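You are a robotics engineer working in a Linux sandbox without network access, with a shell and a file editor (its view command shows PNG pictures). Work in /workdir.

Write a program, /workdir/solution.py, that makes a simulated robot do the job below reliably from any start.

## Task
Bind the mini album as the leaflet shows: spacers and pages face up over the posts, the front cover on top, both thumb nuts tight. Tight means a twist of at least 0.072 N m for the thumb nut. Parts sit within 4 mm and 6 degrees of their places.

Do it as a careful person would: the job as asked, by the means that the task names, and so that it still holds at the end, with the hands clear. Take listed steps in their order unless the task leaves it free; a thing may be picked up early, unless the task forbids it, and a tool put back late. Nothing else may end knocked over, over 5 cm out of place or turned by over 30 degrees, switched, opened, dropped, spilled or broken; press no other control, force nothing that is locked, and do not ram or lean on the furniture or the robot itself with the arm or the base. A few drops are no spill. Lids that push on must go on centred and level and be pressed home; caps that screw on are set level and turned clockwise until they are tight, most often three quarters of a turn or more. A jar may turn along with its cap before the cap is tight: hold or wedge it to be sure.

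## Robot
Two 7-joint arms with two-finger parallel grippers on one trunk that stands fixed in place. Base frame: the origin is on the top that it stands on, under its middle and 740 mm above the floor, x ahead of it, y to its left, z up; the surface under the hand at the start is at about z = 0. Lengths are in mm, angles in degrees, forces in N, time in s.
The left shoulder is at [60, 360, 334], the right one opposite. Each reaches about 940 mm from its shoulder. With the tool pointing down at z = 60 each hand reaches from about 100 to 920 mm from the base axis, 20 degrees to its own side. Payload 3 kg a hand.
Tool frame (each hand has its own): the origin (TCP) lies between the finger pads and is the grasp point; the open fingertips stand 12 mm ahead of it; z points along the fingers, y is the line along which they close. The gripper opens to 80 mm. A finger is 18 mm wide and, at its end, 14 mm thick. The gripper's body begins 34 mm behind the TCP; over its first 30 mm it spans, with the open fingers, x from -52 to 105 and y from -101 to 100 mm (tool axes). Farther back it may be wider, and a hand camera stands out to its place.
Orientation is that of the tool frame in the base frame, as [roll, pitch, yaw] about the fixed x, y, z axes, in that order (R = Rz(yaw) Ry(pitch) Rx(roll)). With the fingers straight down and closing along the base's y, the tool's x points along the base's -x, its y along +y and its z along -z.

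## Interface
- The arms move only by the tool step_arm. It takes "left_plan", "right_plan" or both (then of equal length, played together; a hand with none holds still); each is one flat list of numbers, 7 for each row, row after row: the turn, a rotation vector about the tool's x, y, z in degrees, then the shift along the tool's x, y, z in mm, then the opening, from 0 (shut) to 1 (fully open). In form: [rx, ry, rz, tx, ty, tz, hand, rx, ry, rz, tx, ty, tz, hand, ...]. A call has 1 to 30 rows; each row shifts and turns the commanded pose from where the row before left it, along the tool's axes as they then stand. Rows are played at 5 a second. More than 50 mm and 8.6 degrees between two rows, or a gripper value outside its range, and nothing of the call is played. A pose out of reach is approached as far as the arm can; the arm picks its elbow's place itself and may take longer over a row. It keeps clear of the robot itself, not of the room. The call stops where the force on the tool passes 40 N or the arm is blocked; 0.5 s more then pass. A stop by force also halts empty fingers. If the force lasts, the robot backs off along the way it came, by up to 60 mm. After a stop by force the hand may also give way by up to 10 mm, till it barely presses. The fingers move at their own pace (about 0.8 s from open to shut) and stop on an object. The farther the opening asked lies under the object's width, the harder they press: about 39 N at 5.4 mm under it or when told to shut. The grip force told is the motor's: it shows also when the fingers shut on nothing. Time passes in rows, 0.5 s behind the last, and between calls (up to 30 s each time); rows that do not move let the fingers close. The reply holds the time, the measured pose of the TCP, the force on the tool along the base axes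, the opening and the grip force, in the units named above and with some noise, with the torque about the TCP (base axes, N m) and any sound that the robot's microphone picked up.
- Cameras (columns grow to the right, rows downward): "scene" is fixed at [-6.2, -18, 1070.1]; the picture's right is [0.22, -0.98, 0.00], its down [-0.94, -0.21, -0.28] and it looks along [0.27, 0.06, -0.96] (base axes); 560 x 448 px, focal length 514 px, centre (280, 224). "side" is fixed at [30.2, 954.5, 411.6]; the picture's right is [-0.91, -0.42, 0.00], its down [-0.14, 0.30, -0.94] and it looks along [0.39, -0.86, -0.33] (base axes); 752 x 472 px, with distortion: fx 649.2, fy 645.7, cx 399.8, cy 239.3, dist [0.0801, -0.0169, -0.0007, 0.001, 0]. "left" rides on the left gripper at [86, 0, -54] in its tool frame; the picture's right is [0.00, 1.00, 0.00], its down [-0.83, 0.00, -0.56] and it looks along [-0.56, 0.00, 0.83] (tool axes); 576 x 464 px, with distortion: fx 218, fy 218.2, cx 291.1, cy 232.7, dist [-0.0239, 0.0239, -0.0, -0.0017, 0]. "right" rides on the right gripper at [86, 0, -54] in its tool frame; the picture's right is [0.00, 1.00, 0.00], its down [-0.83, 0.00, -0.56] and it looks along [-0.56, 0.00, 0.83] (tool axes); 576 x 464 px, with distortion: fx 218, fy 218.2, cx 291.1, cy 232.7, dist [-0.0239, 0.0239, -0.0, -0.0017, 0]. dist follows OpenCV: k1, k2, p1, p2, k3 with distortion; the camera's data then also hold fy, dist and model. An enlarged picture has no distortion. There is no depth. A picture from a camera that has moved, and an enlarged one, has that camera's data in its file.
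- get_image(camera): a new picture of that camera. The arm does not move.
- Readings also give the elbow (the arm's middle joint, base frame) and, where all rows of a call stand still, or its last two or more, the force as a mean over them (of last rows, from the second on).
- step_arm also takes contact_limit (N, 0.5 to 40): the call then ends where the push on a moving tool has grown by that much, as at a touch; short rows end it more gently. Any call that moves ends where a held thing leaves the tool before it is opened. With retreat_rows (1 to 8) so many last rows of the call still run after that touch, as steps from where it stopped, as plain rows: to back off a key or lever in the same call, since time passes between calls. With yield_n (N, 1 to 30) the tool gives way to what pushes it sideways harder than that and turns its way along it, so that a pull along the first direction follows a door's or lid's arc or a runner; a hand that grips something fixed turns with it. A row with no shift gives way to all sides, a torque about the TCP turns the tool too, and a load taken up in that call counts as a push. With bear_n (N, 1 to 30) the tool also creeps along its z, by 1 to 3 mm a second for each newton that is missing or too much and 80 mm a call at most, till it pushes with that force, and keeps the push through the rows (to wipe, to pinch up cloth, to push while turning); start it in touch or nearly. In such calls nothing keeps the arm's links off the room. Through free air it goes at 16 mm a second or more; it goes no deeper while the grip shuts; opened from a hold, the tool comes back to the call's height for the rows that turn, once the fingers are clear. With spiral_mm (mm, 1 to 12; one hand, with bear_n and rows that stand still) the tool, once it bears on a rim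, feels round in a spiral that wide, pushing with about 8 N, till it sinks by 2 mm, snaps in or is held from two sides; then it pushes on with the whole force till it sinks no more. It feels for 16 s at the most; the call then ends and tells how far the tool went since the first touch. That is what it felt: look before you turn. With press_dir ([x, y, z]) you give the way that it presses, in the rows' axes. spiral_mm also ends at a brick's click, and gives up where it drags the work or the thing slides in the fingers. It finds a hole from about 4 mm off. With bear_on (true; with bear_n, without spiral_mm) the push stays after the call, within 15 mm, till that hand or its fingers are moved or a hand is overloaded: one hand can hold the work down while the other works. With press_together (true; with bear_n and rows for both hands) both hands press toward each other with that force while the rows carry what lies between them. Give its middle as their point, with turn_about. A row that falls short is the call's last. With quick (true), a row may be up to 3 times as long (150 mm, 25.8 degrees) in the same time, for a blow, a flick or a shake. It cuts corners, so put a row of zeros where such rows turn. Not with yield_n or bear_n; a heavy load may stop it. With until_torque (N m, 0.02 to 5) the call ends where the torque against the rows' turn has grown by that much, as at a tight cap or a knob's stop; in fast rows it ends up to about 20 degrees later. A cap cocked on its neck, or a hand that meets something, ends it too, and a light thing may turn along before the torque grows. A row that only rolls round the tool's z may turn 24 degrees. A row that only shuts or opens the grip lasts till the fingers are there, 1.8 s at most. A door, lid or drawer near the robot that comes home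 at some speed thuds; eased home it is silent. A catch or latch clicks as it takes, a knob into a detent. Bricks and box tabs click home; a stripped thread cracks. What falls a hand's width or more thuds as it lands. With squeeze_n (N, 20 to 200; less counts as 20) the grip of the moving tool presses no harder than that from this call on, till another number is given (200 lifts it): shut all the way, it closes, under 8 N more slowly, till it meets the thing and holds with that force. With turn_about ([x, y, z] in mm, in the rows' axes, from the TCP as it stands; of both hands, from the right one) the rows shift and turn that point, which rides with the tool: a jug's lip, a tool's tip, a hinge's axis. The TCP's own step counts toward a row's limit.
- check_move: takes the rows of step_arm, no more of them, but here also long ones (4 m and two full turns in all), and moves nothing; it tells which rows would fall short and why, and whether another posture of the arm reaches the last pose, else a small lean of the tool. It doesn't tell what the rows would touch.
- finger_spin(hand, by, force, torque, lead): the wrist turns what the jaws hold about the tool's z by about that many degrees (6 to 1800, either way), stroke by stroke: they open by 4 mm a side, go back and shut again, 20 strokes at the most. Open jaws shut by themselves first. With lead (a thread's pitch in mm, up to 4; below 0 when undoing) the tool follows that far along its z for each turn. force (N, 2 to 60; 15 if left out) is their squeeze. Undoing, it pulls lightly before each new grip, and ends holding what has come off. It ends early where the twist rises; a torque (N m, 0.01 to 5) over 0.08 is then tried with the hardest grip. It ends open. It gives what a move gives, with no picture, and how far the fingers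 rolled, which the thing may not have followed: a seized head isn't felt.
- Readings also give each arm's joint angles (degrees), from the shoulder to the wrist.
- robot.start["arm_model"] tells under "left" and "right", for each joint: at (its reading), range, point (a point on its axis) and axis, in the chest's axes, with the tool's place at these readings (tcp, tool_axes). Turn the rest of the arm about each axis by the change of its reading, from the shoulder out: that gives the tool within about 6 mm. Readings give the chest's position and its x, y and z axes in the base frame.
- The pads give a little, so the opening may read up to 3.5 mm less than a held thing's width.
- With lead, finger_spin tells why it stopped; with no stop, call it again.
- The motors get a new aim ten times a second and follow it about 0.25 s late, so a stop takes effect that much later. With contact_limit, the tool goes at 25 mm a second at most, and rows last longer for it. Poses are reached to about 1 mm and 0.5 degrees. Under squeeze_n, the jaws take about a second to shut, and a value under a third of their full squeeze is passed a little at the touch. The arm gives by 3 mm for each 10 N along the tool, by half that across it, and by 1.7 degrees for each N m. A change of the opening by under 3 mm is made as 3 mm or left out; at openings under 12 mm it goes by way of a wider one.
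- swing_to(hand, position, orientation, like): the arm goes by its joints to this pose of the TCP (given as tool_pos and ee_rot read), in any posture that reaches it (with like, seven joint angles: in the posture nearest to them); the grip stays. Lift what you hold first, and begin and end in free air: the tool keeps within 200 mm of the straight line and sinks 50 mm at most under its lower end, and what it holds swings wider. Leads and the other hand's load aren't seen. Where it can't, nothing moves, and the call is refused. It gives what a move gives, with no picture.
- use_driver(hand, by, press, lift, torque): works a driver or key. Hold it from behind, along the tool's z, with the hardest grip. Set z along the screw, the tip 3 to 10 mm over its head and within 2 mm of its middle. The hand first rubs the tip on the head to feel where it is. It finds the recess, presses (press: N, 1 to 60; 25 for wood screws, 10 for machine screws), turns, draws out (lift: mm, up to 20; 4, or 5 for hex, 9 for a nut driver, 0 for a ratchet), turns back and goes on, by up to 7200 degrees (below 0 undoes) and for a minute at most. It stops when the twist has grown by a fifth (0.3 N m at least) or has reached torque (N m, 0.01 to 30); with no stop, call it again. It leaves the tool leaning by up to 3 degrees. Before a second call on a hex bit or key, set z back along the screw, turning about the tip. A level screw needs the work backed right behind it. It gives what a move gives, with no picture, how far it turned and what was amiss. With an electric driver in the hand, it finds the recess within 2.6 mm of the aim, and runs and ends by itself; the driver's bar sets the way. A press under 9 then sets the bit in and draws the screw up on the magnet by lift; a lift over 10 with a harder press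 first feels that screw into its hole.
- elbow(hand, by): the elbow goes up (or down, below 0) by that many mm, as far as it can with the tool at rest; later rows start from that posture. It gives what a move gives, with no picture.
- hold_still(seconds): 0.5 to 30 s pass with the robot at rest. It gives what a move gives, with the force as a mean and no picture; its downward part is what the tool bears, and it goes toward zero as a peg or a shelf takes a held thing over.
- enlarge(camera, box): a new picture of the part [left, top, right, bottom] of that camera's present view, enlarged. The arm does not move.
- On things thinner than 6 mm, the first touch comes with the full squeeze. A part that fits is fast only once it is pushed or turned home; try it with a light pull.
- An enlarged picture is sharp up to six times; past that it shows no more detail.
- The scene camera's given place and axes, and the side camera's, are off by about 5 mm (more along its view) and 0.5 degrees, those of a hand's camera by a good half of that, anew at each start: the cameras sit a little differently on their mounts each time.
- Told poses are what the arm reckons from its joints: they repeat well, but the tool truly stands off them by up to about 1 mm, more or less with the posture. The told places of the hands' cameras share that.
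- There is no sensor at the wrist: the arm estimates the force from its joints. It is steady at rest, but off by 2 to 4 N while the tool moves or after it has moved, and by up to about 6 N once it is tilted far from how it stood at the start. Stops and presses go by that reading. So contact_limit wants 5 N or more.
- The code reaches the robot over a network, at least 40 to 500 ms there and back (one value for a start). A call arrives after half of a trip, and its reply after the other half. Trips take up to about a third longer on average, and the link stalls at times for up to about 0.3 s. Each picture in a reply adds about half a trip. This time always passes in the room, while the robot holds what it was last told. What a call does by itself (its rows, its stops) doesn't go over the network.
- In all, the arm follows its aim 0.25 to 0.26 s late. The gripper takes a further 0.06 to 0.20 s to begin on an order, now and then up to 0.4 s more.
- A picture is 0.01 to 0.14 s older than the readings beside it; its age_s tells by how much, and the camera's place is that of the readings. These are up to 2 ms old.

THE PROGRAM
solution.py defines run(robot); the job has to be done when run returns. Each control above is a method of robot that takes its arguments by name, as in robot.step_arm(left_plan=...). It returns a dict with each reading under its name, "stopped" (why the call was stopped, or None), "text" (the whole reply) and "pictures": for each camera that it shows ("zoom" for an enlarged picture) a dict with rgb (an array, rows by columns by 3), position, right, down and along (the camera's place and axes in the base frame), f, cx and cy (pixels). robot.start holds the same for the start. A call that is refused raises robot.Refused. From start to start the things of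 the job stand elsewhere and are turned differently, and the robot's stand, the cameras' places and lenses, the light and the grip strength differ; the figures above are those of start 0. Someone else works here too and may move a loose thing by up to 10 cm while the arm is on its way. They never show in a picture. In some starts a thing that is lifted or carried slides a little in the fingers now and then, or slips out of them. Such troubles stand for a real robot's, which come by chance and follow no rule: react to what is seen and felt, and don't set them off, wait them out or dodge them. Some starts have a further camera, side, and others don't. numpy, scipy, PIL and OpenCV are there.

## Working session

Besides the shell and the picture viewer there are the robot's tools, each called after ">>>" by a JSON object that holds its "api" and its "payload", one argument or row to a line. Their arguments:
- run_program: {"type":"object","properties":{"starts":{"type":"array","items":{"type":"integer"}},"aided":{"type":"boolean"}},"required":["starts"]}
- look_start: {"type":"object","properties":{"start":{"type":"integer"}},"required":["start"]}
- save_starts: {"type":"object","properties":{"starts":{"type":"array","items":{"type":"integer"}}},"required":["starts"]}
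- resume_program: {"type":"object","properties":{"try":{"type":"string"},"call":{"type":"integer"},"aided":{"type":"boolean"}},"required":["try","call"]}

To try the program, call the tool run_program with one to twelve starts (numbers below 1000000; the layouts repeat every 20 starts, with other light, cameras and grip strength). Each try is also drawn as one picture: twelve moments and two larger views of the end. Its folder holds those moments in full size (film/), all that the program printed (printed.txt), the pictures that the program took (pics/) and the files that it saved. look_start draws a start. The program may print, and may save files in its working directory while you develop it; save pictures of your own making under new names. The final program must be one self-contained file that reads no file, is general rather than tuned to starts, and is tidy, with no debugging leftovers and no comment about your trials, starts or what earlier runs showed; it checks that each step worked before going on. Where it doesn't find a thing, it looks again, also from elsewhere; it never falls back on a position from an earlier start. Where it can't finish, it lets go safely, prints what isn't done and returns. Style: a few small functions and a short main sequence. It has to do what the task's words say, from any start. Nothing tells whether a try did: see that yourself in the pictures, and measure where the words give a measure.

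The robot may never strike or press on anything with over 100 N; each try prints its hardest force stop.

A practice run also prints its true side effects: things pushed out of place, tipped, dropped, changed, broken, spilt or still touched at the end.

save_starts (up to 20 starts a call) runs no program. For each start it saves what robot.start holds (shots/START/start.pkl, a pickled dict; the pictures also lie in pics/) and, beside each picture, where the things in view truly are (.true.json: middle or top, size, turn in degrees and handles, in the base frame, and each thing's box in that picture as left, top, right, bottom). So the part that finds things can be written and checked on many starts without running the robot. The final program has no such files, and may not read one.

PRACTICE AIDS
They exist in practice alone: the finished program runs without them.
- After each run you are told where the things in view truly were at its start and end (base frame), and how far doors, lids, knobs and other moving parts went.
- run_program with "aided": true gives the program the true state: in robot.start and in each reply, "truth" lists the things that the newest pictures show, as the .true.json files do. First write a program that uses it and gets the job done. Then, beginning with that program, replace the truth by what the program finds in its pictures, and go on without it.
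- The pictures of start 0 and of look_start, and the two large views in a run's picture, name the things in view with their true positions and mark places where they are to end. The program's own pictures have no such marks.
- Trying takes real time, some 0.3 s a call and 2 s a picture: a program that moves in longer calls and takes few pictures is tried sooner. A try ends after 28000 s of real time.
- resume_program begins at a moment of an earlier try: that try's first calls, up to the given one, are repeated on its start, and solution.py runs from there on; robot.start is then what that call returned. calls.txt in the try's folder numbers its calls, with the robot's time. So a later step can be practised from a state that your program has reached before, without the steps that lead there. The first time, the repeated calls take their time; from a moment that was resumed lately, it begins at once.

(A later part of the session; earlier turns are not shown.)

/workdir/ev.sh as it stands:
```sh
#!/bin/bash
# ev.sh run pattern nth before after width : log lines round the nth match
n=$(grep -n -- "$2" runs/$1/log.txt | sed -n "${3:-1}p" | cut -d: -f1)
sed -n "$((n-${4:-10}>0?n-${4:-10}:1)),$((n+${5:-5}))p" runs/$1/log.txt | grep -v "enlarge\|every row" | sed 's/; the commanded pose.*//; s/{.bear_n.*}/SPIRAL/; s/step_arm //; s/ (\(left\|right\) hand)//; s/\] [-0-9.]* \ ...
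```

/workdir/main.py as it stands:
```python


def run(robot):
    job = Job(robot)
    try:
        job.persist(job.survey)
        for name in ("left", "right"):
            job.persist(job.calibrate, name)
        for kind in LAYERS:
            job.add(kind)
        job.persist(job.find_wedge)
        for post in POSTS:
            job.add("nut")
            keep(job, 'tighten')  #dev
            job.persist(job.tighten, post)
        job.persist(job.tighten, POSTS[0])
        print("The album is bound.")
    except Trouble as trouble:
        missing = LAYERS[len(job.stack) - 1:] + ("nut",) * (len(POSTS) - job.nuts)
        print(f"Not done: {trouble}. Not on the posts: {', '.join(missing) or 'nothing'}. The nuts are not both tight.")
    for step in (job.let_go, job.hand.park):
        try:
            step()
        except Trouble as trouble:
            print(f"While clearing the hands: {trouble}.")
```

>>> {"api": "resume_program", "payload": {
  "try": "032_start3",
  "call": 324
}}

```text
start 3: the program crashed; ended at 1681 s after 534 calls; force stops 0; side effects: none; picture: runs/034_start3/film.png
truly, at the start (base frame, mm): album back cover middle [351.0, 61.0, 18.0], turned 68.0 degrees; spacer strip middle [263.0, -129.0, 16.0], turned -87.0 degrees; pink album page middle [324.0, 267.0, 17.0], turned -79.0 degrees; spacer strip middle [266.0, -179.0, 16.0], turned -87.0 degrees; yellow album page middle [366.0, -188.0, 17.0], turned -87.0 degrees; spacer strip middle [268.0, -229.0, 16.0], turned -87.0 degrees; green album page middle [408.0, 359.0, 17.0], turned -79.0 degrees; spacer strip middle [270.0, -279.0, 16.0], turned -87.0 degrees; blue album page middle [217.0, 292.0, 17.0], turned -79.0 degrees; spacer strip middle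 [272.0, -329.0, 16.0], turned -87.0 degrees; album front cover middle [467.0, -200.0, 16.0], turned -87.0 degrees; thumb nut middle [372.0, -314.0, 12.0], turned 93.0 degrees; thumb nut middle [444.0, -326.0, 12.0], turned 1.0 degrees; mini album leaflet middle [642.0, 41.0, 133.0], turned -89.0 degrees; mini album parts board middle [368.0, -234.0, 7.0], turned -87.0 degrees; mini album parts board middle [315.0, 315.0, 7.0], turned -79.0 degrees
truly, at the end (base frame, mm): album back cover middle [338.0, -60.0, 18.0], turned 4.0 degrees; spacer strip middle [289.0, -64.0, 4.0], turned 4.0 degrees; pink album page middle [342.0, -59.0, 8.0], turned 5.0 degrees; spacer strip middle [289.0, -64.0, 9.0], turned 4.0 degrees; yellow album page middle [341.0, -60.0, 13.0], turned 4.0 degrees; spacer strip middle [289.0, -63.0, 14.0], turned 4.0 degrees; green album page middle [342.0, -60.0, 18.0], turned 4.0 degrees; spacer strip middle [289.0, -63.0, 19.0], turned 4.0 degrees; blue album page middle [341.0, -60.0, 23.0], turned 4.0 degrees; spacer strip middle [289.0, -63.0, 24.0], turned 4.0 degrees; album front cover middle [338.0, -60.0, 27.0], turned 4.0 degrees; thumb nut middle [369.0, -65.0, 35.0], turned 90.0 degrees; thumb nut middle [444.0, -326.0, 12.0], turned 1.0 degrees; mini album parts board middle [315.0, 315.0, 7.0], turned -79.0 degrees; mini album parts board middle [368.0, -234.0, 7.0], turned -87.0 degrees
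Trying again: the nut part is nowhere to be seen.
Trying again: the nut part is nowhere to be seen.
Trying again: the nut part is nowhere to be seen.
Trying again: the nut part is nowhere to be seen.
Trying again: the nut part is nowhere to be seen.
Trying again: the nut part is nowhere to be seen.
Trying again: the nut part is nowhere to be seen.
Trying again: the nut part is nowhere to be seen.
Traceback (most recent call last):
  File "solution.py", line 1137, in run
    go(restore(robot, BLOB))
    ~~^^^^^^^^^^^^^^^^^^^^^^
  File "solution.py", line 1131, in go
    job.persist(job.bring,'nut',2); job.nuts+=1
    ~~~~~~~~~~~^^^^^^^^^^^^^^^^^^^
  File "solution.py", line 746, in persist
    raise trouble
  File "solution.py", line 743, in persist
    return step(*arguments)
  File "solution.py", line 1062, in bring
    self.places[kind].insert(0, self.recover(kind, lost_at))
                                ~~~~~~~~~~~~^^^^^^^^^^^^^^^
  File "solution.py", line 981, in recover
    part = self.search(kind, lost_at)
  File "solution.py", line 793, in search
    raise Trouble(f"the {kind} part is nowhere to be seen")
<run_path>.Trouble: the nut part is nowhere to be seen
```

```bash
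cd /workdir && ./ev.sh 034_start3 "found" 1 12 42 150; grep -c candidate runs/034_start3/log.txt
```

```text
#316 R  [438.7, -203.1, 144.7] [-1.4, -0.9, 0.0] 80.00 0.0
  candidate 0.81 [383.6 -275.3 18.0 y0.0 t0.0]
#318 R  [415.8, -275.0, 100.2] [0.1, -0.4, 0.6] 80.00 0.0
#319 R  [415.5, -275.0, 96.8] [0.0, -1.3, 0.9] 80.00 0.0
#321 R  [415.9, -334.7, 97.0] [0.0, 0.5, 0.5] 80.00 0.2
   locate nut 24 colour -0.88 agree 0.00 None
   blob 0.92 [382.6 -277.3 18.0 y0.0 t0.0] 0.55 177.73
   locate nut 24 colour -0.90 agree 0.00 None
   blob 0.94 [382.6 -278.3 18.0 y0.0 t0.0] 0.57 177.92
  found [383.1 -277.3 15.3 y177.7 t90.0]
#324 R  [383.0, -277.2, 75.0] [0.4, -0.4, 0.7] 32.80 0.0
#325 R  [383.3, -276.6, 50.5] [-0.4, 0.4, 1.7] 32.80 0.1
#326 R T [382.8, -277.0, 18.3] [-1.0, 0.8, 2.0] 32.80 0.2 stopped in row 20: touch
#327 R  [382.8, -277.0, 20.2] [-0.8, 1.1, -0.1] 32.80 0.0
#328 R G [382.8, -277.0, 20.2] [-0.8, 1.4, 0.5] 14.20 20.6
#329 R  [383.1, -277.0, 89.6] [-0.1, -0.4, -0.9] 14.20 21.0
#330 R  [376.8, -196.6, 90.2] [-1.5, -1.7, 0.9] 14.20 21.4
#331 elbow R {'by': 200} [376.9, -196.6, 90.1] [-1.5, -1.3, 0.6] 14.20 21.3 right hand out of reach, approached as far as the arm can: row 1
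#332 R  [367.0, -68.1, 89.7] [-1.4, -3.0, -1.1] 14.20 21.4
#333 R  [366.4, -68.1, 63.7] [-0.7, -2.1, 2.2] 14.20 21.0
#334 R T [367.0, -68.5, 42.1] [-0.8, -1.5, 3.0] 14.20 21.1 stopped in row 14: touch
#335 R G [367.0, -68.5, 42.1] [-1.4, -1.0, 2.2] 27.20 0.0
#336 R  [366.5, -68.2, 86.9] [-0.2, -1.9, 0.2] 27.20 0.0
#337 R  [366.6, -68.6, 100.1] [-1.3, -1.8, -0.8] 27.20 0.1
#338 R  [440.3, -68.5, 149.3] [-0.4, -1.2, 0.0] 80.00 0.1
  candidate 0.79 [365.0 -66.5 18.0 y0.0 t0.0]
#340 R  [406.9, -66.1, 100.0] [-1.0, -0.9, 0.2] 80.00 0.0
#341 R  [407.3, -66.0, 91.5] [-0.7, -1.5, 0.4] 80.00 0.1
#343 R  [407.3, -126.3, 91.2] [-0.6, 0.5, -0.5] 80.00 0.0
   locate nut 24 colour 0.83 agree 0.58 [373.2 -68.0 8.6 y-0.0 t0.0] grain 0.27
   blob 0.82 [371.0 -67.5 18.0 y0.0 t0.0] 0.32 7.92
   locate nut 24 colour 0.69 agree 0.43 [374.8 -48.6 -1.7 y-0.0 t0.0] grain 0.31
   blob 0.73 [372.2 -49.0 8.6 y-0.0 t0.0] 0.34 83.99
  candidate 0.72 [399.0 -49.5 18.0 y0.0 t0.0]
#345 R  [407.2, -126.3, 100.0] [0.4, -0.1, -1.0] 80.00 0.1
#346 R  [422.8, -49.3, 99.7] [-0.6, -2.3, 0.3] 80.00 0.1
#348 R  [422.8, -109.1, 100.3] [0.1, 0.4, -0.2] 80.00 0.1
   locate nut 24 colour 0.74 agree 0.44 [371.0 -66.4 22.3 y-0.0 t0.0] grain 0.25
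   blob 0.67 [374.0 -65.5 18.0 y0.0 t0.0] 0.34 129.08
  candidate 0.65 [358.0 -151.5 18.0 y0.0 t0.0]
  candidate 0.60 [297.0 -21.5 18.0 y0.0 t0.0]
  candidate 0.60 [384.0 -14.5 18.0 y0.0 t0.0]
  candidate 0.60 [301.0 -65.5 18.0 y0.0 t0.0]
#350 R  [440.5, 10.4, 166.5] [-1.2, -1.0, 0.3] 80.00 0.0
  candidate 0.82 [369.0 -76.0 18.0 y0.0 t0.0]
703
```

```bash
cd /workdir && ls && wc -l vis.py dev.py ctl.py job.py main.py && cat vis.py
```

```text
_res.py
b1.py
b10.py
b2.py
b3.py
b4.py
b5.py
b6.py
b7.py
b8.py
b9.py
base.py
build.sh
col.py
ctl.py
dev.py
e1.py
e2.py
e3.py
e4.py
ed.py
ev.sh
head.py
job.py
lg.sh
main.py
mkres.py
mont.py
old
ov.py
pics
runs
shots
solution.py
start0
t1.py
t10.py
t11.py
t12.py
t13.py
t2.py
t3.py
t4.py
t5.py
t6.py
t7.py
t8.py
t9.py
tl.py
tr.py
v
vis.py
vt.py
  373 vis.py
   31 dev.py
  221 ctl.py
  497 job.py
   25 main.py
 1147 total
from collections import Counter, namedtuple

import cv2
import numpy as np
from scipy.ndimage import gaussian_filter1d
from scipy.optimize import least_squares
from scipy.spatial.transform import Rotation

# ---------------------------------------------------------------- geometry

def frame(position, turn=np.eye(3)):
    T = np.eye(4)
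    T[:3, :3], T[:3, 3] = turn, position
    return T


def level(x, y, z, yaw):
    return frame([x, y, z], Rotation.from_euler("z", yaw, degrees=True).as_matrix())


def nudge(v):
    """A shift v[:3] (mm) with a turn v[3:] (rotation vector, degrees)."""
    return frame(v[:3], Rotation.from_rotvec(v[3:], degrees=True).as_matrix())


def apply(T, points):
    return np.asarray(points, float) @ T[:3, :3].T + T[:3, 3]


def raised(T, by):
    return level(0, 0, by, 0) @ T


def yaw_of(T):
    return np.degrees(np.arctan2(T[1, 0], T[0, 0]))


def tilt_of(T):
    return np.degrees(np.arccos(np.clip(T[2, 2], -1, 1)))


def wrap(angle):
    return (angle + 180) % 360 - 180


def apart(A, B):
    return float(np.hypot(*(A[:2, 3] - B[:2, 3])))


def crossing(a, b, c, d):
    """The point of the line through a and b that is nearest to the line through c and d."""
    return a + (b - a) * np.linalg.lstsq(np.column_stack([b - a, c - d]), c - a, rcond=None)[0][0]


# ---------------------------------------------------------------- the parts
# A part's frame lies in the middle of its upper face, x pointing from the holes to the free end.

HALF_LENGTH, HALF_WIDTH, SPINE, HOLE_Y, HOLE_R = 58.0, 29.0, -49.0, 20.0, 3.3
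ORNAMENT_X, ORNAMENT_R, NUT_R, NUT_HEIGHT = 33.0, 16.0, 7.1, 12.0
POST_TOP, POST_TIP = 37.0, ((34.5, 2.5), (37.0, 1.5))  # the tip as (height, radius)
WHOLE = (-99, 99)
LIFTS = (0, -12, 12, 24)  # how far over its usual height a stray part may lie
SMOOTH = 0.33  # the most that the cap of a nut shows of grain
THICKNESS = dict(back=3, front=3, spacer=3, pink=2, yellow=2, green=2, blue=2, nut=NUT_HEIGHT)

# log(R/G), log(B/G), log brightness, each with its tolerance
COLOURS = dict(
    white=((0.03, -0.04, 5.35), (0.2, 0.22, 0.55)), black=((0.0, 0.05, 3.7), (0.25, 0.3, 0.55)),
    pink=((0.42, 0.14, 5.1), (0.18, 0.22, 0.6)), yellow=((0.18, -1.2, 4.85), (0.2, 0.4, 0.6)),
    green=((-0.55, -0.42, 4.4), (0.25, 0.27, 0.7)), blue=((-0.42, 0.65, 4.3), (0.27, 0.35, 0.7)),
    red=((1.3, 0.28, 4.2), (0.45, 0.3, 0.7)), tan=((0.22, -0.45, 4.95), (0.15, 0.25, 0.6)),
    brass=((0.26, -1.15, 4.3), (0.22, 0.42, 0.7)), gleam=((0.15, -0.9, 5.15), (0.12, 0.25, 0.3)),
    glare=((0.04, -0.45, 5.48), (0.12, 0.35, 0.2)))


def box(x0, x1, y0, y1):
    return lambda x, y: (x >= x0) & (x <= x1) & (y >= y0) & (y <= y1)


def ring(cx, cy, r0, r1):
    return lambda x, y: abs(np.hypot(x - cx, y - cy) - (r0 + r1) / 2) <= (r1 - r0) / 2


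def page_patches(body, ornament):
    return [(body, box(-39, -35, -26, 26)), ("white", box(-31, 9, -20, 20)), (body, box(52, 56, -26, 26)),
            (body, box(-38, 56, 23.5, 27.5)), (body, box(-38, 56, -27.5, -23.5)), (ornament, ring(ORNAMENT_X, 0, -1, 8))]


# What each part looks like from above: (appearance, patch of its face).
PATCHES = dict(
    back=page_patches("black", "red"), pink=page_patches("pink", "red"), yellow=page_patches("yellow", "blue"),
    green=page_patches("green", "white"), blue=page_patches("blue", "yellow"),
    front=[("red", box(-45, -40, -27, 27)), ("red", box(-56, -45, -14, 14)), ("white", box(-13, 30, -9, 9)),
           ("edge", lambda x, y: (abs(x - 8) < 44) & (abs(abs(y) - 20) < 6)), ("edge", box(37, 54, -25, 25)),
           ("edge", box(-37, -30, -25, 25))],
    spacer=[("tan", box(-7, 7, -27, 27)), ("plain", box(-6, 6, -14, 14)), ("edge", box(-10, -8, -26, 26)),
            ("edge", box(8, 10, -26, 26)), ("edge", lambda x, y: (abs(x) < 7) & (abs(abs(y) - 29) < 1.1)),
            ("edge", lambda x, y: ring(0, HOLE_Y, 2, 4)(x, abs(y)))],
    nut=[(name, ring(far * np.cos(a), far * np.sin(a), -1, size))
         for name, far, size in (("metal", 3.5, 3), ("other", 16, 5)) for a in np.arange(6) * np.pi / 3])

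PRINT, RIM, FOOT = 0, 1, 2


def line_edge(a, b, kind, z=0.0, gap=1.5):
    """Rows of point, outward normal and kind along an edge that runs anticlockwise round its face."""
    a, b = np.array(a, float), np.array(b, float)
    length = np.linalg.norm(b - a)
    d = (b - a) / length
    return [[*(a + d * s), z, d[1], -d[0], 0, kind] for s in np.linspace(gap, length - gap, int(length / 2))]


def box_edges(x0, x1, y, kind, z=0.0):
    corners = [(x0, -y), (x1, -y), (x1, y), (x0, y)]
    return [e for i in range(4) for e in line_edge(corners[i - 1], corners[i], kind, z)]


def round_edge(cx, cy, r, kind, z=0.0, count=24, sign=1):
    return [[cx + r * np.cos(a), cy + r * np.sin(a), z, sign * np.cos(a), sign * np.sin(a), 0, kind]
            for a in np.arange(count) * 2 * np.pi / count]


def part_edges(kind):
    """The edges of a part: the rims of its walls that face away, the feet of those that are seen, and its print."""
    if kind == "nut":
        return np.array(round_edge(0, 0, NUT_R, PRINT, -0.35, 60) + round_edge(0, 0, NUT_R + 0.2, FOOT, -NUT_HEIGHT, 30))
    half, spine = (9, 0) if kind == "spacer" else (HALF_LENGTH, SPINE)
    edges = []
    for wall, z in ((RIM, 0), (FOOT, -THICKNESS[kind])):
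        edges += box_edges(-half, half, HALF_WIDTH, wall, z)
        for y in (-HOLE_Y, HOLE_Y) if kind != "back" else ():
            edges += round_edge(spine, y, HOLE_R, wall, z, sign=-1)
    if kind == "front":
        edges += box_edges(-37.1, 55.1, 26.15, PRINT, 0.1)
    elif kind != "spacer":
        edges += box_edges(-33.25, 11.12, 22.17, PRINT, 0.1)
    return np.array(edges)


EDGES = {kind: part_edges(kind) for kind in THICKNESS}


# ---------------------------------------------------------------- seeing

class View:
    """A picture with the pose of its camera; `fix` corrects that pose in the camera's own axes."""

    def __init__(self, picture, fix=np.eye(4)):
        self.picture = picture
        self.told = frame(picture["position"], np.column_stack([picture[k] for k in ("right", "down", "along")]))
        self.pose = self.told @ fix
        self.eye = self.pose[:3, 3]
        self.rgb = cv2.GaussianBlur(picture["rgb"].astype(np.float32) + 8, (0, 0), 0.9)

    def project(self, points, pose=None):
        pose = self.pose if pose is None else pose
        p, c = (points - pose[:3, 3]) @ pose[:3, :3], self.picture
        x, y = np.moveaxis(p[..., :2] / np.maximum(p[..., 2:], 1), -1, 0)
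        k1, k2, p1, p2, k3 = c.get("dist", [0] * 5)
        r = np.minimum(x * x + y * y, 4)
        g = 1 + r * (k1 + r * (k2 + r * k3))
        x, y = x * g + 2 * p1 * x * y + p2 * (r + 2 * x * x), y * g + p1 * (r + 2 * y * y) + 2 * p2 * x * y
        return np.stack([c["cx"] + c["f"] * x - 0.5, c["cy"] + c.get("fy", c["f"]) * y - 0.5], -1)

    def hide(self, corners):
        """Blanks out what a convex body covers."""
        cover = cv2.fillConvexPoly(np.zeros(self.rgb.shape[:2], np.uint8), cv2.convexHull(self.project(corners).astype(np.int32)), 1)
        self.rgb[cover > 0] = np.nan

    def sample(self, points):
        """The colours at a grid of points, NaN where the picture does not show them."""
        px = self.project(points).astype(np.float32)
        return cv2.remap(self.rgb, px[..., 0], px[..., 1], cv2.INTER_CUBIC, borderValue=(np.nan,) * 3)


def likeness(log, colour):
    mean, spread = COLOURS[colour]
    tone = np.stack([log[..., 0] - log[..., 1], log[..., 2] - log[..., 1], log.mean(-1)], -1)
    return 1 / (1 + (((tone - mean) / spread) ** 2).sum(-1) ** 2 / 4)


def appearance(log, name):
    """How much each point of a picture (the logarithm of its colours) has some look, from 0 to 1."""
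    if name in ("metal", "other"):
        share = np.max([likeness(log, colour) for colour in ("brass", "gleam", "glare")], axis=0)
    elif name in ("edge", "plain"):
        share = np.clip(np.sqrt(sum((g ** 2).sum(-1) for g in np.gradient(log, axis=(0, 1)))) / 0.12 - 0.25, 0, 1)
    else:
        share = likeness(log, name)
    share = np.nan_to_num(share, nan=0.3).astype(np.float32)
    return 1 - share if name in ("other", "plain") else share


def spot(view, kind, around, radius, turns=180, cell=1.0, count=1, span=WHOLE):
    """The likeliest poses of a part in the plane of `around`, within a radius and so many degrees of it.
    `span` is the stretch of the part's length that is in view."""
    half = int((dict(nut=23, spacer=32).get(kind, 65)) / cell)
    n = int(radius / cell) + half
    x, y = np.meshgrid(*[np.arange(-n, n + 1) * cell] * 2)
    log = np.log(view.sample(apply(around, np.stack([x, y, 0 * x], -1))).clip(1))
    maps = {name: appearance(log, name) for name, _ in PATCHES[kind]}
    kx, ky = (g[n - half:n + half + 1, n - half:n + half + 1] for g in (x, y))
    patches = [(name, patch) for name, patch in PATCHES[kind] if (patch(kx, ky) & (kx < span[1])).any()]
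    turns = min(turns, dict(nut=0, spacer=90).get(kind, 180))
    best, best_turn = np.zeros_like(x), np.zeros_like(x)
    for turn in np.arange(-(turns // 4), turns // 4 + 1) * 4.0:
        c, s = np.cos(np.radians(turn)), np.sin(np.radians(turn))
        score = np.ones_like(x)
        for name, patch in patches:
            mask = (patch(c * kx + s * ky, c * ky - s * kx) & (c * kx + s * ky < span[1])).astype(np.float32)
            score *= cv2.filter2D(maps[name], -1, mask / mask.sum()).clip(1e-3)
        best_turn[score > best] = turn
        best = np.maximum(best, score)
    best = best ** (1 / len(patches)) * (np.hypot(x, y) <= radius)
    found = []
    for _ in range(count):
        i = np.unravel_index(best.argmax(), best.shape)
        found.append((float(best[i]), around @ level(x[i], y[i], 0, best_turn[i])))
        best[np.hypot(x - x[i], y - y[i]) < 0.6 * half * cell] = 0
    return found


def trace(view, pose, edges, reach, red):
    """Finds the visible model edges in the picture: their points, image normals (mm per pixel) and sightings.
    Of a `red` part only the steps from its own colour to any other count."""
    points, normals = apply(pose, edges[:, :3]), edges[:, 3:6] @ pose[:3, :3].T
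    sight = view.eye - points
    facing = (sight * normals).sum(1) / np.linalg.norm(sight, axis=1)
    shown = np.choose(edges[:, 6].astype(int), [True, facing < 0.08, facing > 0.08])
    edges, points, normals = edges[shown], points[shown], normals[shown]
    steps = np.linspace(-reach, reach, 41)
    colours = view.sample(points[:, None] + steps[:, None] * normals[:, None])
    slope = np.linalg.norm(np.gradient(colours, steps, axis=1), axis=-1) / colours.mean((1, 2))[:, None]
    if red:
        redness = (colours[..., 0] - colours[..., 1]) / 80
        slope = np.gradient(redness, steps, axis=1) * np.where(edges[:, 6:] == PRINT, 1, -1)
    slope = gaussian_filter1d(np.nan_to_num(slope), 1.5, axis=1).clip(0)
    peaks = (slope[:, 1:-1] >= slope[:, :-2]) & (slope[:, 1:-1] >= slope[:, 2:])
    i = (peaks * (slope * np.exp(-0.5 * (steps / reach) ** 2))[:, 1:-1]).argmax(1) + 1
    a, b, c = (slope[np.arange(len(i)), i + k] for k in (-1, 0, 1))
    offset = steps[i] + np.clip((c - a) / (2 * np.maximum(2 * b - a - c, 1e-6)), -1, 1) * reach / 20
    at = view.project(points)
    along = view.project(points + np.cross(pose[:3, 2], normals)) - at
    across = along[:, ::-1] * [1, -1]
    across /= ((view.project(points + normals) - at) * across).sum(1, keepdims=True)
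    strength = np.clip(b / 0.25, 0, 1) * (b >= a) * (b >= c)
    inside = np.isfinite(colours).all((1, 2))
    return edges[inside, :3], across[inside], view.project(points + offset[:, None] * normals)[inside], strength[inside]


def fit(view, pose, edges, freedom, reaches, red=False):
    """Refines a pose on the picture's edges; `freedom` is its doubt along and about its axes.
    Returns the pose and the share of the edges that agree with it."""
    v, agree = np.zeros(6), 0.0
    for reach in reaches:
        points, across, seen, strength = trace(view, pose @ nudge(v), edges, reach, red)
        if len(points) < 0.25 * len(edges):
            return pose, 0.0

        def misses(u):
            return ((view.project(apply(pose @ nudge(u), points)) - seen) * across).sum(1)

        slopes = np.column_stack([(misses(v + 0.01 * e) - misses(v)) / 0.01 for e in np.eye(6)])
        prior = np.diag((0.3 * reach ** 2 / np.array(freedom)) ** 2)
        for scale in reach * np.array([0.8, 0.4, 0.25, 0.2]):
            miss = misses(v)
            weighted = slopes.T * strength / (1 + (miss / scale) ** 2) ** 2
            v = v - np.linalg.solve(weighted @ slopes + prior, weighted @ miss + prior @ v)
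        agree = float(np.mean((abs(misses(v)) < 0.35 * max(1, reach)) * (strength > 0.4)))
    return pose @ nudge(v), agree


def camera_fix(sightings, height):
    """The correction of a hand camera's pose that makes its views of one level part agree, and the misfit (mm)."""
    corners = [[x, y, 0] for x in (-HALF_LENGTH, HALF_LENGTH) for y in (-HALF_WIDTH, HALF_WIDTH)]
    first = sightings[0][1]

    def misses(v):
        points = apply(level(v[6], v[7], height + v[9], v[8]), corners)
        out = [(view.project(points, view.told @ nudge(v[:6])) - view.project(apply(pose, corners))).ravel()
               * np.linalg.norm(pose[:3, 3] - view.eye) / view.picture["f"] for view, pose in sightings]
        return np.concatenate(out + [v[:3] * 0.05, v[3:6] * 0.5, [v[9] * 0.3]])

    result = least_squares(misses, np.r_[np.zeros(6), first[:2, 3], yaw_of(first), 0])
    return nudge(result.x[:6]), float(np.abs(result.fun[:-7]).max())


def post_edges(view, spine, posts, bare_from):
    """The flat tips and the outlines of posts as this view has them; `spine` lies on the table between the posts."""
    eye, edges = apply(np.linalg.inv(spine), view.eye), []
    for y in posts:
        edges += round_edge(0, y, POST_TIP[1][1], PRINT, POST_TOP, 20)
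        sight = eye - [0, y, POST_TOP]
        for a in np.arctan2(-sight[1], -sight[0]) + np.linspace(-0.5, 0.5, 13) * np.pi:
            n = np.array([np.cos(a), np.sin(a), 0])
            (z, r), (tip_z, tip_r) = POST_TIP
            if r - tip_r > (z - tip_z) * (n @ sight) / sight[2]:
                shaft = np.linspace(max(bare_from + 2, 27), z - 1, 4) if abs(n @ sight) < 1e-6 else []
                edges += [[*([0, y, h] + r * n), *n, PRINT] for h in (z, *shaft)]
    return np.array(edges)


def find_posts(view, spine, posts, bare_from, rise):
    """Refines `spine` on the posts themselves; returns it and the share of their edges that agree."""
    edges = post_edges(view, spine, posts, bare_from)
    shifts = np.array([(x, y, 0) for x in np.arange(-8, 9) / 4 for y in np.arange(-8, 9) / 4])
    sides = [np.log(view.sample(apply(spine, edges[:, :3] + shifts[:, None] + d * edges[:, 3:6])).clip(1)) for d in (-0.25, 0.25)]
    contrast = np.nan_to_num(np.sqrt(np.linalg.norm(sides[0] - sides[1], axis=-1)))
    best = shifts[contrast.mean(1).argmax()]
    return fit(view, spine @ frame(best), edges, [1, 1, rise, 0.01, 0.01, 2], (0.8, 0.6, 0.5))


def grain(view, pose):
    """How rough a nut looks round a place, from 0 to 1, and the heading of its lines."""
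    x, y = np.meshgrid(*[np.arange(-12, 13) / 2.5] * 2)
    light = np.log(view.sample(pose[:3, 3] + np.stack([x, y, 0 * x], -1)).mean(-1).clip(1))
    dy, dx = np.nan_to_num(np.gradient(light, 0.4))
    slopes = (dx + 1j * dy)[np.hypot(x, y) < 4.7] ** 2
    slopes /= abs(slopes) + 0.15 ** 2
    return abs(slopes).mean(), np.degrees(np.angle(slopes.sum())) / 2 + 90


def find_board(view, around):
    """The side of a grey board that runs about along x and has the wooden table at its +y, or None."""
    x, y = np.meshgrid(np.arange(-70, 71, 4.0), np.arange(-110, 111.0))
    best = (0.08, None)
    for turn in range(-30, 31):
        log = np.log(view.sample(apply(around @ level(0, 0, 0, turn), np.stack([x, y, 0 * x], -1))).clip(1))
        step = 6 * gaussian_filter1d(np.nan_to_num(log[..., 0] - log[..., 2], nan=0.2), 2.5, axis=0, order=1)
        step = np.quantile(step, 0.2, axis=1)
        best = max(best, (step.max(), around @ level(0, 0, 0, turn) @ level(0, y[step.argmax(), 0], 0, 0)), key=lambda b: b[0])
    note('   board', *best)  #dev
    return best[1]


def locate(view, kind, around, radius, turns=16, lifts=(0,), span=WHOLE, leans=((0, 0),), rise=10):
    """The pose of a part near `around` (or so many mm above it), or None. It is taken to be as level as `around`
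    unless one of the `leans` fits the picture better; `rise` is the doubt about its height."""
    edges, best = EDGES[kind][(EDGES[kind][:, 0] > span[0]) & (EDGES[kind][:, 0] < span[1])], (0.0, None)
    turn, reaches, likely = (0.01, (3, 2.5, 2, 2), 0.65) if kind == "nut" else (10, (4, 3, 2.5, 2, 1.5, 1, 1), 0.45)
    starts = [(level(x, y, 0, 0), 0.01) for x, y in ((0, 0), (-4, 0), (4, 0), (0, -4), (0, 4))]
    starts += [(nudge([0, 0, 0, *lean, 0]), 8) for lean in leans]

    def looks_right(pose):
        return spot(view, kind, pose, 2, 0, span=span)[0][0] > likely and (kind != "nut" or grain(view, pose)[0] < SMOOTH)

    for lift in (None, *lifts):
        score, guess = (1, around) if lift is None else spot(view, kind, raised(around, lift), radius, turns, span=span)[0]
        for start, tilt in starts if score > likely else ():
            pose, agree = fit(view, guess @ start, edges, [10, 10, rise, tilt, tilt, turn], reaches, kind == "front")
            if agree - 0.005 * tilt > best[0] and looks_right(pose):
                best = agree - 0.005 * tilt, pose
        if best[0] > 0.8:
            break
    note('   locate', kind, lift, 'colour', spot(view, kind, best[1], 2, 0, span=span)[0][0] if best[0] else -score, 'agree', *best, *(['grain', grain(view, best[1])[0]] if kind == 'nut' and best[0] else []))  #dev
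    return best[1] if best[0] > 0.55 else None


def place_nut(first, second, around):
    """A nut's pose from two views, or None. The frame of one that has fallen over has its z along the nut's lines."""
    def sight(view, near, radius):
        top = locate(view, "nut", near, radius, lifts=LIFTS, leans=())
        score, middle = spot(view, "nut", near, radius)[0]
        note('   blob', score, middle, *grain(view, middle))  #dev
        return top if top is not None else middle if score > 0.8 else None

    nut = sight(first, around, 30)
    again = None if nut is None else sight(second, nut, 20)
    if again is None:
        return None
    rough, lines = grain(first, nut)
    place = crossing(first.eye, nut[:3, 3], second.eye, again[:3, 3])
    return frame(place) if rough < SMOOTH else level(*place, lines) @ nudge([0, 0, 0, 0, 90, 0])
```

```bash
cd /workdir && cat ctl.py dev.py
```

```text
# ---------------------------------------------------------------- moving

TIP = 12.0


class Trouble(Exception):
    """A step did not go as it should."""


class AlbumLost(Trouble):
    """The album is not where it was last seen."""


def tool(position, heading, pitch=0.0):
    """A downward tool pose, its camera toward `heading` and raised by `pitch`."""
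    return level(*position, heading) @ nudge([0, 0, 0, 180, 0, 0]) @ nudge([0, 0, 0, 0, pitch, 0])


def heading_of(T):
    return np.degrees(np.arctan2(T[0, 1], -T[1, 1]))


def gripper_blocks(half):
    """The corners of the body, the pads and the knuckles of a gripper that is open by so much to each side."""
    pad = np.array([(x, half + y, z) for x in (-9.5, 9.5) for y in (0, 14) for z in (11.5, -9)])
    knuckle = np.array([(x, half + y, -8) for x in (-10, 10) for y in (4, 16)]
                       + [(x, y, -34) for x in (-13, 13) for y in (15 + 0.4 * half, 35 + 0.75 * half)])
    return [[(x, y, -34) for x in (19, -300) for y in (-200, 200)], pad, knuckle, pad * [1, -1, 1], knuckle * [1, -1, 1]]


def near(A, B, distance):
    miss = np.linalg.inv(A) @ B
    return np.linalg.norm(miss[:3, 3]) < distance and np.trace(miss[:3, :3]) > 2.998


class Link:
    """The robot and its newest readings."""

    def __init__(self, robot):
        self.robot, self.state = robot, robot.start
        self.n = 0  #dev

    def call(self, control, **arguments):
        try:
            reply = getattr(self.robot, control)(**arguments)
        except self.robot.Refused as refusal:
            raise Trouble(f"{control} was refused: {refusal}")
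        if "left_tool_pos" in reply:
            self.state = reply
        logcall(self, control, arguments, reply)  #dev
        return reply


class Hand:
    def __init__(self, link, name):
        self.link, self.name, self.side = link, name, 1 if name == "left" else -1
        self.aim, self.opening = self.pose, min(1.0, self["width"] / 80)
        self.lens, self.fix = View(link.state["pictures"][name]), np.eye(4)
        self.mount = np.linalg.inv(self.pose) @ self.lens.told
        self.held = None  # the pose, in the tool, of the part that it carries

    def __getitem__(self, reading):
        return self.link.state[self.name + "_" + reading]

    @property
    def pose(self):
        return frame(self["tool_pos"], Rotation.from_euler("xyz", self["ee_rot"], degrees=True).as_matrix())

    @property
    def grips(self):
        return self["finger_force"] > 5 and self["width"] > 4

    def bearing(self, T):
        return np.degrees(np.arctan2(T[1, 3] - 360 * self.side, T[0, 3] - 60))

    def wrist_at(self, T):
        """The last joint's angle in a usual posture at this pose."""
        return wrap(self.side * (heading_of(T) - 180 - self.bearing(T)) + 45) - 45

    def cramped(self, T):
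        """Whether the wrist comes so near the shoulder at this pose that the elbow has to swing out sideways."""
        way = [60, 360 * self.side, 334] - apply(T, [0, 0, -207])
        along = way @ T[:3, 2]
        return np.hypot(np.sqrt(way @ way - along ** 2) - 88, along) < 236

    def line(self, start, goal, step, degrees=8):
        """Poses along a straight line, turning the way round that the wrist allows."""
        turn = wrap(heading_of(goal) - heading_of(start))
        if abs(turn) > 20:
            wrist = self["joint angles"][6] + self.side * (turn - wrap(self.bearing(goal) - self.bearing(start)))
            turn += 360 * self.side * round((self.wrist_at(goal) - wrist) / 360)
        lean = Rotation.from_matrix((level(0, 0, 0, turn) @ start)[:3, :3].T @ goal[:3, :3]).as_rotvec(degrees=True)
        shift = goal[:3, 3] - start[:3, 3]
        count = int(max(1, np.ceil(np.linalg.norm(shift) / step), np.ceil((abs(turn) + np.linalg.norm(lean)) / degrees)))
        return [frame(start[:3, 3] + s * shift, (level(0, 0, 0, s * turn) @ start @ nudge([0, 0, 0, *(s * lean)]))[:3, :3])
                for s in np.arange(1, count + 1) / count]

    def plan(self, poses):
        rows = [np.linalg.inv(a) @ b for a, b in zip([self.aim] + poses, poses)]
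        return {self.name + "_plan": [float(x) for row in rows for x in (
            *Rotation.from_matrix(row[:3, :3]).as_rotvec(degrees=True), *row[:3, 3], self.opening)]}

    def follow(self, poses, **options):
        """Plays the poses; tells whether they ran to their end."""
        for i in range(0, len(poses), 30):
            if self.link.call("step_arm", **self.plan(poses[i:i + 30]), **options)["stopped"]:
                self.aim = self.pose
                return False
            self.aim = poses[i:i + 30][-1]
        return True

    def must(self, ran):
        if not ran:
            raise Trouble(f"the {self.name} hand was stopped: {self.link.state['stopped']}")

    def move(self, goal, step=40.0, width=None):
        """Moves through free air in a straight line."""
        self.opening = self.opening if width is None else width / 80
        for _ in range(2):
            self.must(self.follow(self.line(self.aim, goal, step) + [goal] * 3))
            if near(goal, self.pose, 4):
                return
            self.aim = self.pose
        raise Trouble(f"the {self.name} hand cannot reach {np.round(goal[:3, 3])}")

    def touch(self, goal, step=2.0, limit=7):
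        """Moves gently until it meets something; tells whether it got all the way."""
        return self.follow(self.line(self.aim, goal, step) + [goal], contact_limit=limit)

    def lower(self, goal):
        """Goes gently down to a pose, or to what is in the way."""
        if self.touch(goal, 4) and abs(goal[2, 3] - self.pose[2, 3]) > 0.7:
            self.touch(raised(goal, goal[2, 3] - self.pose[2, 3]))

    def approach(self, goal, point=(0, 0, 0), within=0.35):
        """Comes straight down on a pose, again and again, till the joints' friction leaves a point of the tool true."""
        offset = np.zeros(3)
        for _ in range(4):
            end = frame(offset) @ goal
            self.must(self.follow(self.line(self.aim, raised(end, 12), 20) + [raised(end, h) for h in (12, 10, 8, 6, 4, 2, 0, 0)]))
            miss = apply(goal, point) - apply(self.pose, point)
            note('  approach miss', miss)  #dev
            if np.hypot(*miss[:2]) < within and abs(miss[2]) < 0.7:
                break
            offset = np.clip(offset + 0.7 * miss, -3, 3)

    def feel_in(self):
        """Bears down, feels round in a small spiral till what it holds sinks, and eases off; returns the lowest pose."""
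        down = [float(x) for x in -self.aim[2, :3]]
        self.follow([self.aim] * 3, bear_n=8, spiral_mm=3, press_dir=down)
        lowest = self.pose
        self.follow([raised(self.aim, 3)] * 4)
        self.aim = self.pose
        return lowest

    def spin(self, torque, lead):
        """Screws down what is between the fingers for a while; tells how far they rolled, and whether it got tight."""
        reply = self.link.call("finger_spin", hand=self.name, by=1800, force=15, torque=torque, lead=lead)
        self.aim, self.opening = self.pose, min(1.0, self["width"] / 80)
        tight = "twist" in (reply["stopped"] or "")
        self.must(tight or not reply["stopped"])
        return reply["fingers rolled"], tight

    def grip(self, width, squeeze=25):
        self.opening = width / 80
        self.follow([self.aim], squeeze_n=squeeze)

    def release(self):
        self.grip(min(80, self["width"] + 13))
        self.held = None

    def way(self, goal, height):
        """The corners of a path up to a safe height, across and down."""
        return [raised(T, max(0.0, height - T[2, 3])) for T in (self.aim, goal)] + [goal]

    def travel(self, goal, height, width=None):
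        """Goes up, across and down; an elbow that has sunk sideways is put right half way, to stay clear of the trunk."""
        up, across, down = self.way(goal, height)
        if not near(up, self.aim, 2):
            self.move(up, 20)
        if abs(self["joint angles"][2]) > 27 and apart(up, across) > 150:
            poses = self.line(up, across, 40)
            self.move(poses[len(poses) // 3])
            self.link.call("elbow", hand=self.name, by=200)
            if abs(self["joint angles"][2]) > 45 and not self.reaches(goal, height):
                self.park()
        self.move(across, width=width)
        if not near(down, self.aim, 2):
            self.move(down, 20)

    def park(self):
        """Goes to rest high over its own side, where it can take up its usual posture again."""
        rest = tool([530, 500, 350], 200) if self.name == "left" else tool([520, -470, 300], 180)
        if near(rest, self.aim, 5):
            return
        self.move(self.way(rest, 100)[0], 20)
        self.move(rest)
        if max(abs(self["joint angles"][2]), abs(self["joint angles"][4])) > 10:
            self.link.call("swing_to", hand=self.name, position=self["tool_pos"], orientation=self["ee_rot"],
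                           like=[-21, -5, 0, 130, 0, 50, -10])
            self.aim = self.pose

    def reaches(self, goal, height):
        """Whether the hand can travel to a pose, with some room to spare toward its own shoulder."""
        corners = [self.aim] + self.way(goal, height) + [frame(-6 * level(0, 0, 0, self.bearing(goal))[:3, 0]) @ goal]
        poses = [T for a, b in zip(corners, corners[1:]) for T in self.line(a, b, 120, 25)]
        return "every row is in reach" in self.link.call("check_move", **self.plan(poses))["text"]

    def look(self, pose, half, margin=0.0, between_fingers=False):
        """A picture of the hand's camera, enlarged on a rectangle about a pose, as a rule with the gripper blanked out."""
        corners = [[x * (half[0] + margin), y * (half[1] + margin), 0] for x in (-1, 1) for y in (-1, 1)]
        px = self.lens.project(apply(pose, corners), self.pose @ self.mount @ self.fix)
        size = np.array(self.lens.rgb.shape[1::-1])
        low = np.clip(px.min(0), 0, size - 100)
        window = [int(b) for b in (*low, *np.clip(px.max(0), low + 80, size))]
        view = View(self.link.call("enlarge", camera=self.name, box=window)["pictures"]["zoom"], self.fix)
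        for block in () if between_fingers else gripper_blocks(self["width"] / 2):
            view.hide(apply(self.pose, block))
        return view
import pickle as _p, time as _t  #dev
_LOG = []  #dev
def note(*a):  #dev
    def f(x):  #dev
        if isinstance(x, np.ndarray) and x.shape == (4, 4): return '[%.1f %.1f %.1f y%.1f t%.1f]' % (*x[:3, 3], yaw_of(x), tilt_of(x))  #dev
        if isinstance(x, (float, np.floating)): return '%.2f' % x  #dev
        if isinstance(x, np.ndarray): return str(np.round(x, 2).tolist())  #dev
        return str(x)  #dev
    if not _LOG: _LOG.append(open('log.txt', 'w'))  #dev
    print(*map(f, a), file=_LOG[0], flush=True)  #dev
def logcall(self, control, arguments, reply):  #dev
    self.n += 1  #dev
    h = 'left' if 'left_plan' in arguments or arguments.get('hand') == 'left' or arguments.get('camera') == 'left' else 'right'  #dev
    extra = [l for l in reply['text'].split('\n') if not l.startswith(('left_', 'right_', 'chest', 'time')) and 'joints allow' not in l and 'of its own' not in l]  #dev
    note('#%d' % self.n, control, h[0].upper(), {k: v for k, v in arguments.items() if k not in ('left_plan', 'right_plan', 'hand', 'camera', 'box', 'like', 'position', 'orientation')} or '', *([reply[h + k] for k in ('_tool_pos', '_force', '_width', '_finger_force')] + [reply[h + '_ft_torque'][2], [round(a) for a in reply[h + '_joint angles']]] if h + '_tool_pos' in reply and control not in ('enlarge', 'get_image', 'check_move') else []), *extra)  #dev
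    if 'truth' in reply and reply['pictures']: self.truth = reply['truth']  #dev
    for p in reply.get('pictures', {}).values(): cv2.imwrite('c%03d.jpg' % self.n, p['rgb'][:, :, ::-1], [1, 95]); _p.dump({k: v for k, v in p.items() if k != 'rgb'}, open('c%03d.pkl' % self.n, 'wb'))  #dev
def keep(job, label):  #dev
    d = {k: v for k, v in job.__dict__.items() if k not in ('link', 'left', 'right', 'hand', 'missed')}; d['handname'] = job.hand.name  #dev
    hands = [dict(aim=h.aim, opening=h.opening, fix=h.fix, mount=h.mount, lens={k: v for k, v in h.lens.picture.items() if k != 'rgb'}) for h in (job.left, job.right)]  #dev
    _p.dump((job.link.n, d, hands), open('state_%03d.pkl' % job.link.n, 'wb'))  #dev
    note('=====', label, 'call', job.link.n)  #dev
def restore(robot, blob):  #dev
    n, d, hands = _p.loads(bytes.fromhex(blob))  #dev
    job = Job.__new__(Job); job.rails = []; job.__dict__.update(d); job.link = Link(robot); job.link.n = n  #dev
    if 'left_tool_pos' not in robot.start: job.link.call('hold_still', seconds=0.5)  #dev
    job.link.state = dict(job.link.state, pictures={k: dict(h['lens'], rgb=np.zeros((464, 576, 3), np.uint8)) for k, h in zip(('left', 'right'), hands)})  #dev
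    job.left, job.right = Hand(job.link, 'left'), Hand(job.link, 'right')  #dev
    for h, s in zip((job.left, job.right), hands): h.aim, h.opening, h.fix, h.mount = s['aim'], s['opening'], s['fix'], s['mount']  #dev
    job.hand = job.right if d.get('handname') == 'right' else job.left; job.missed = Counter()  #dev
    return job  #dev
```

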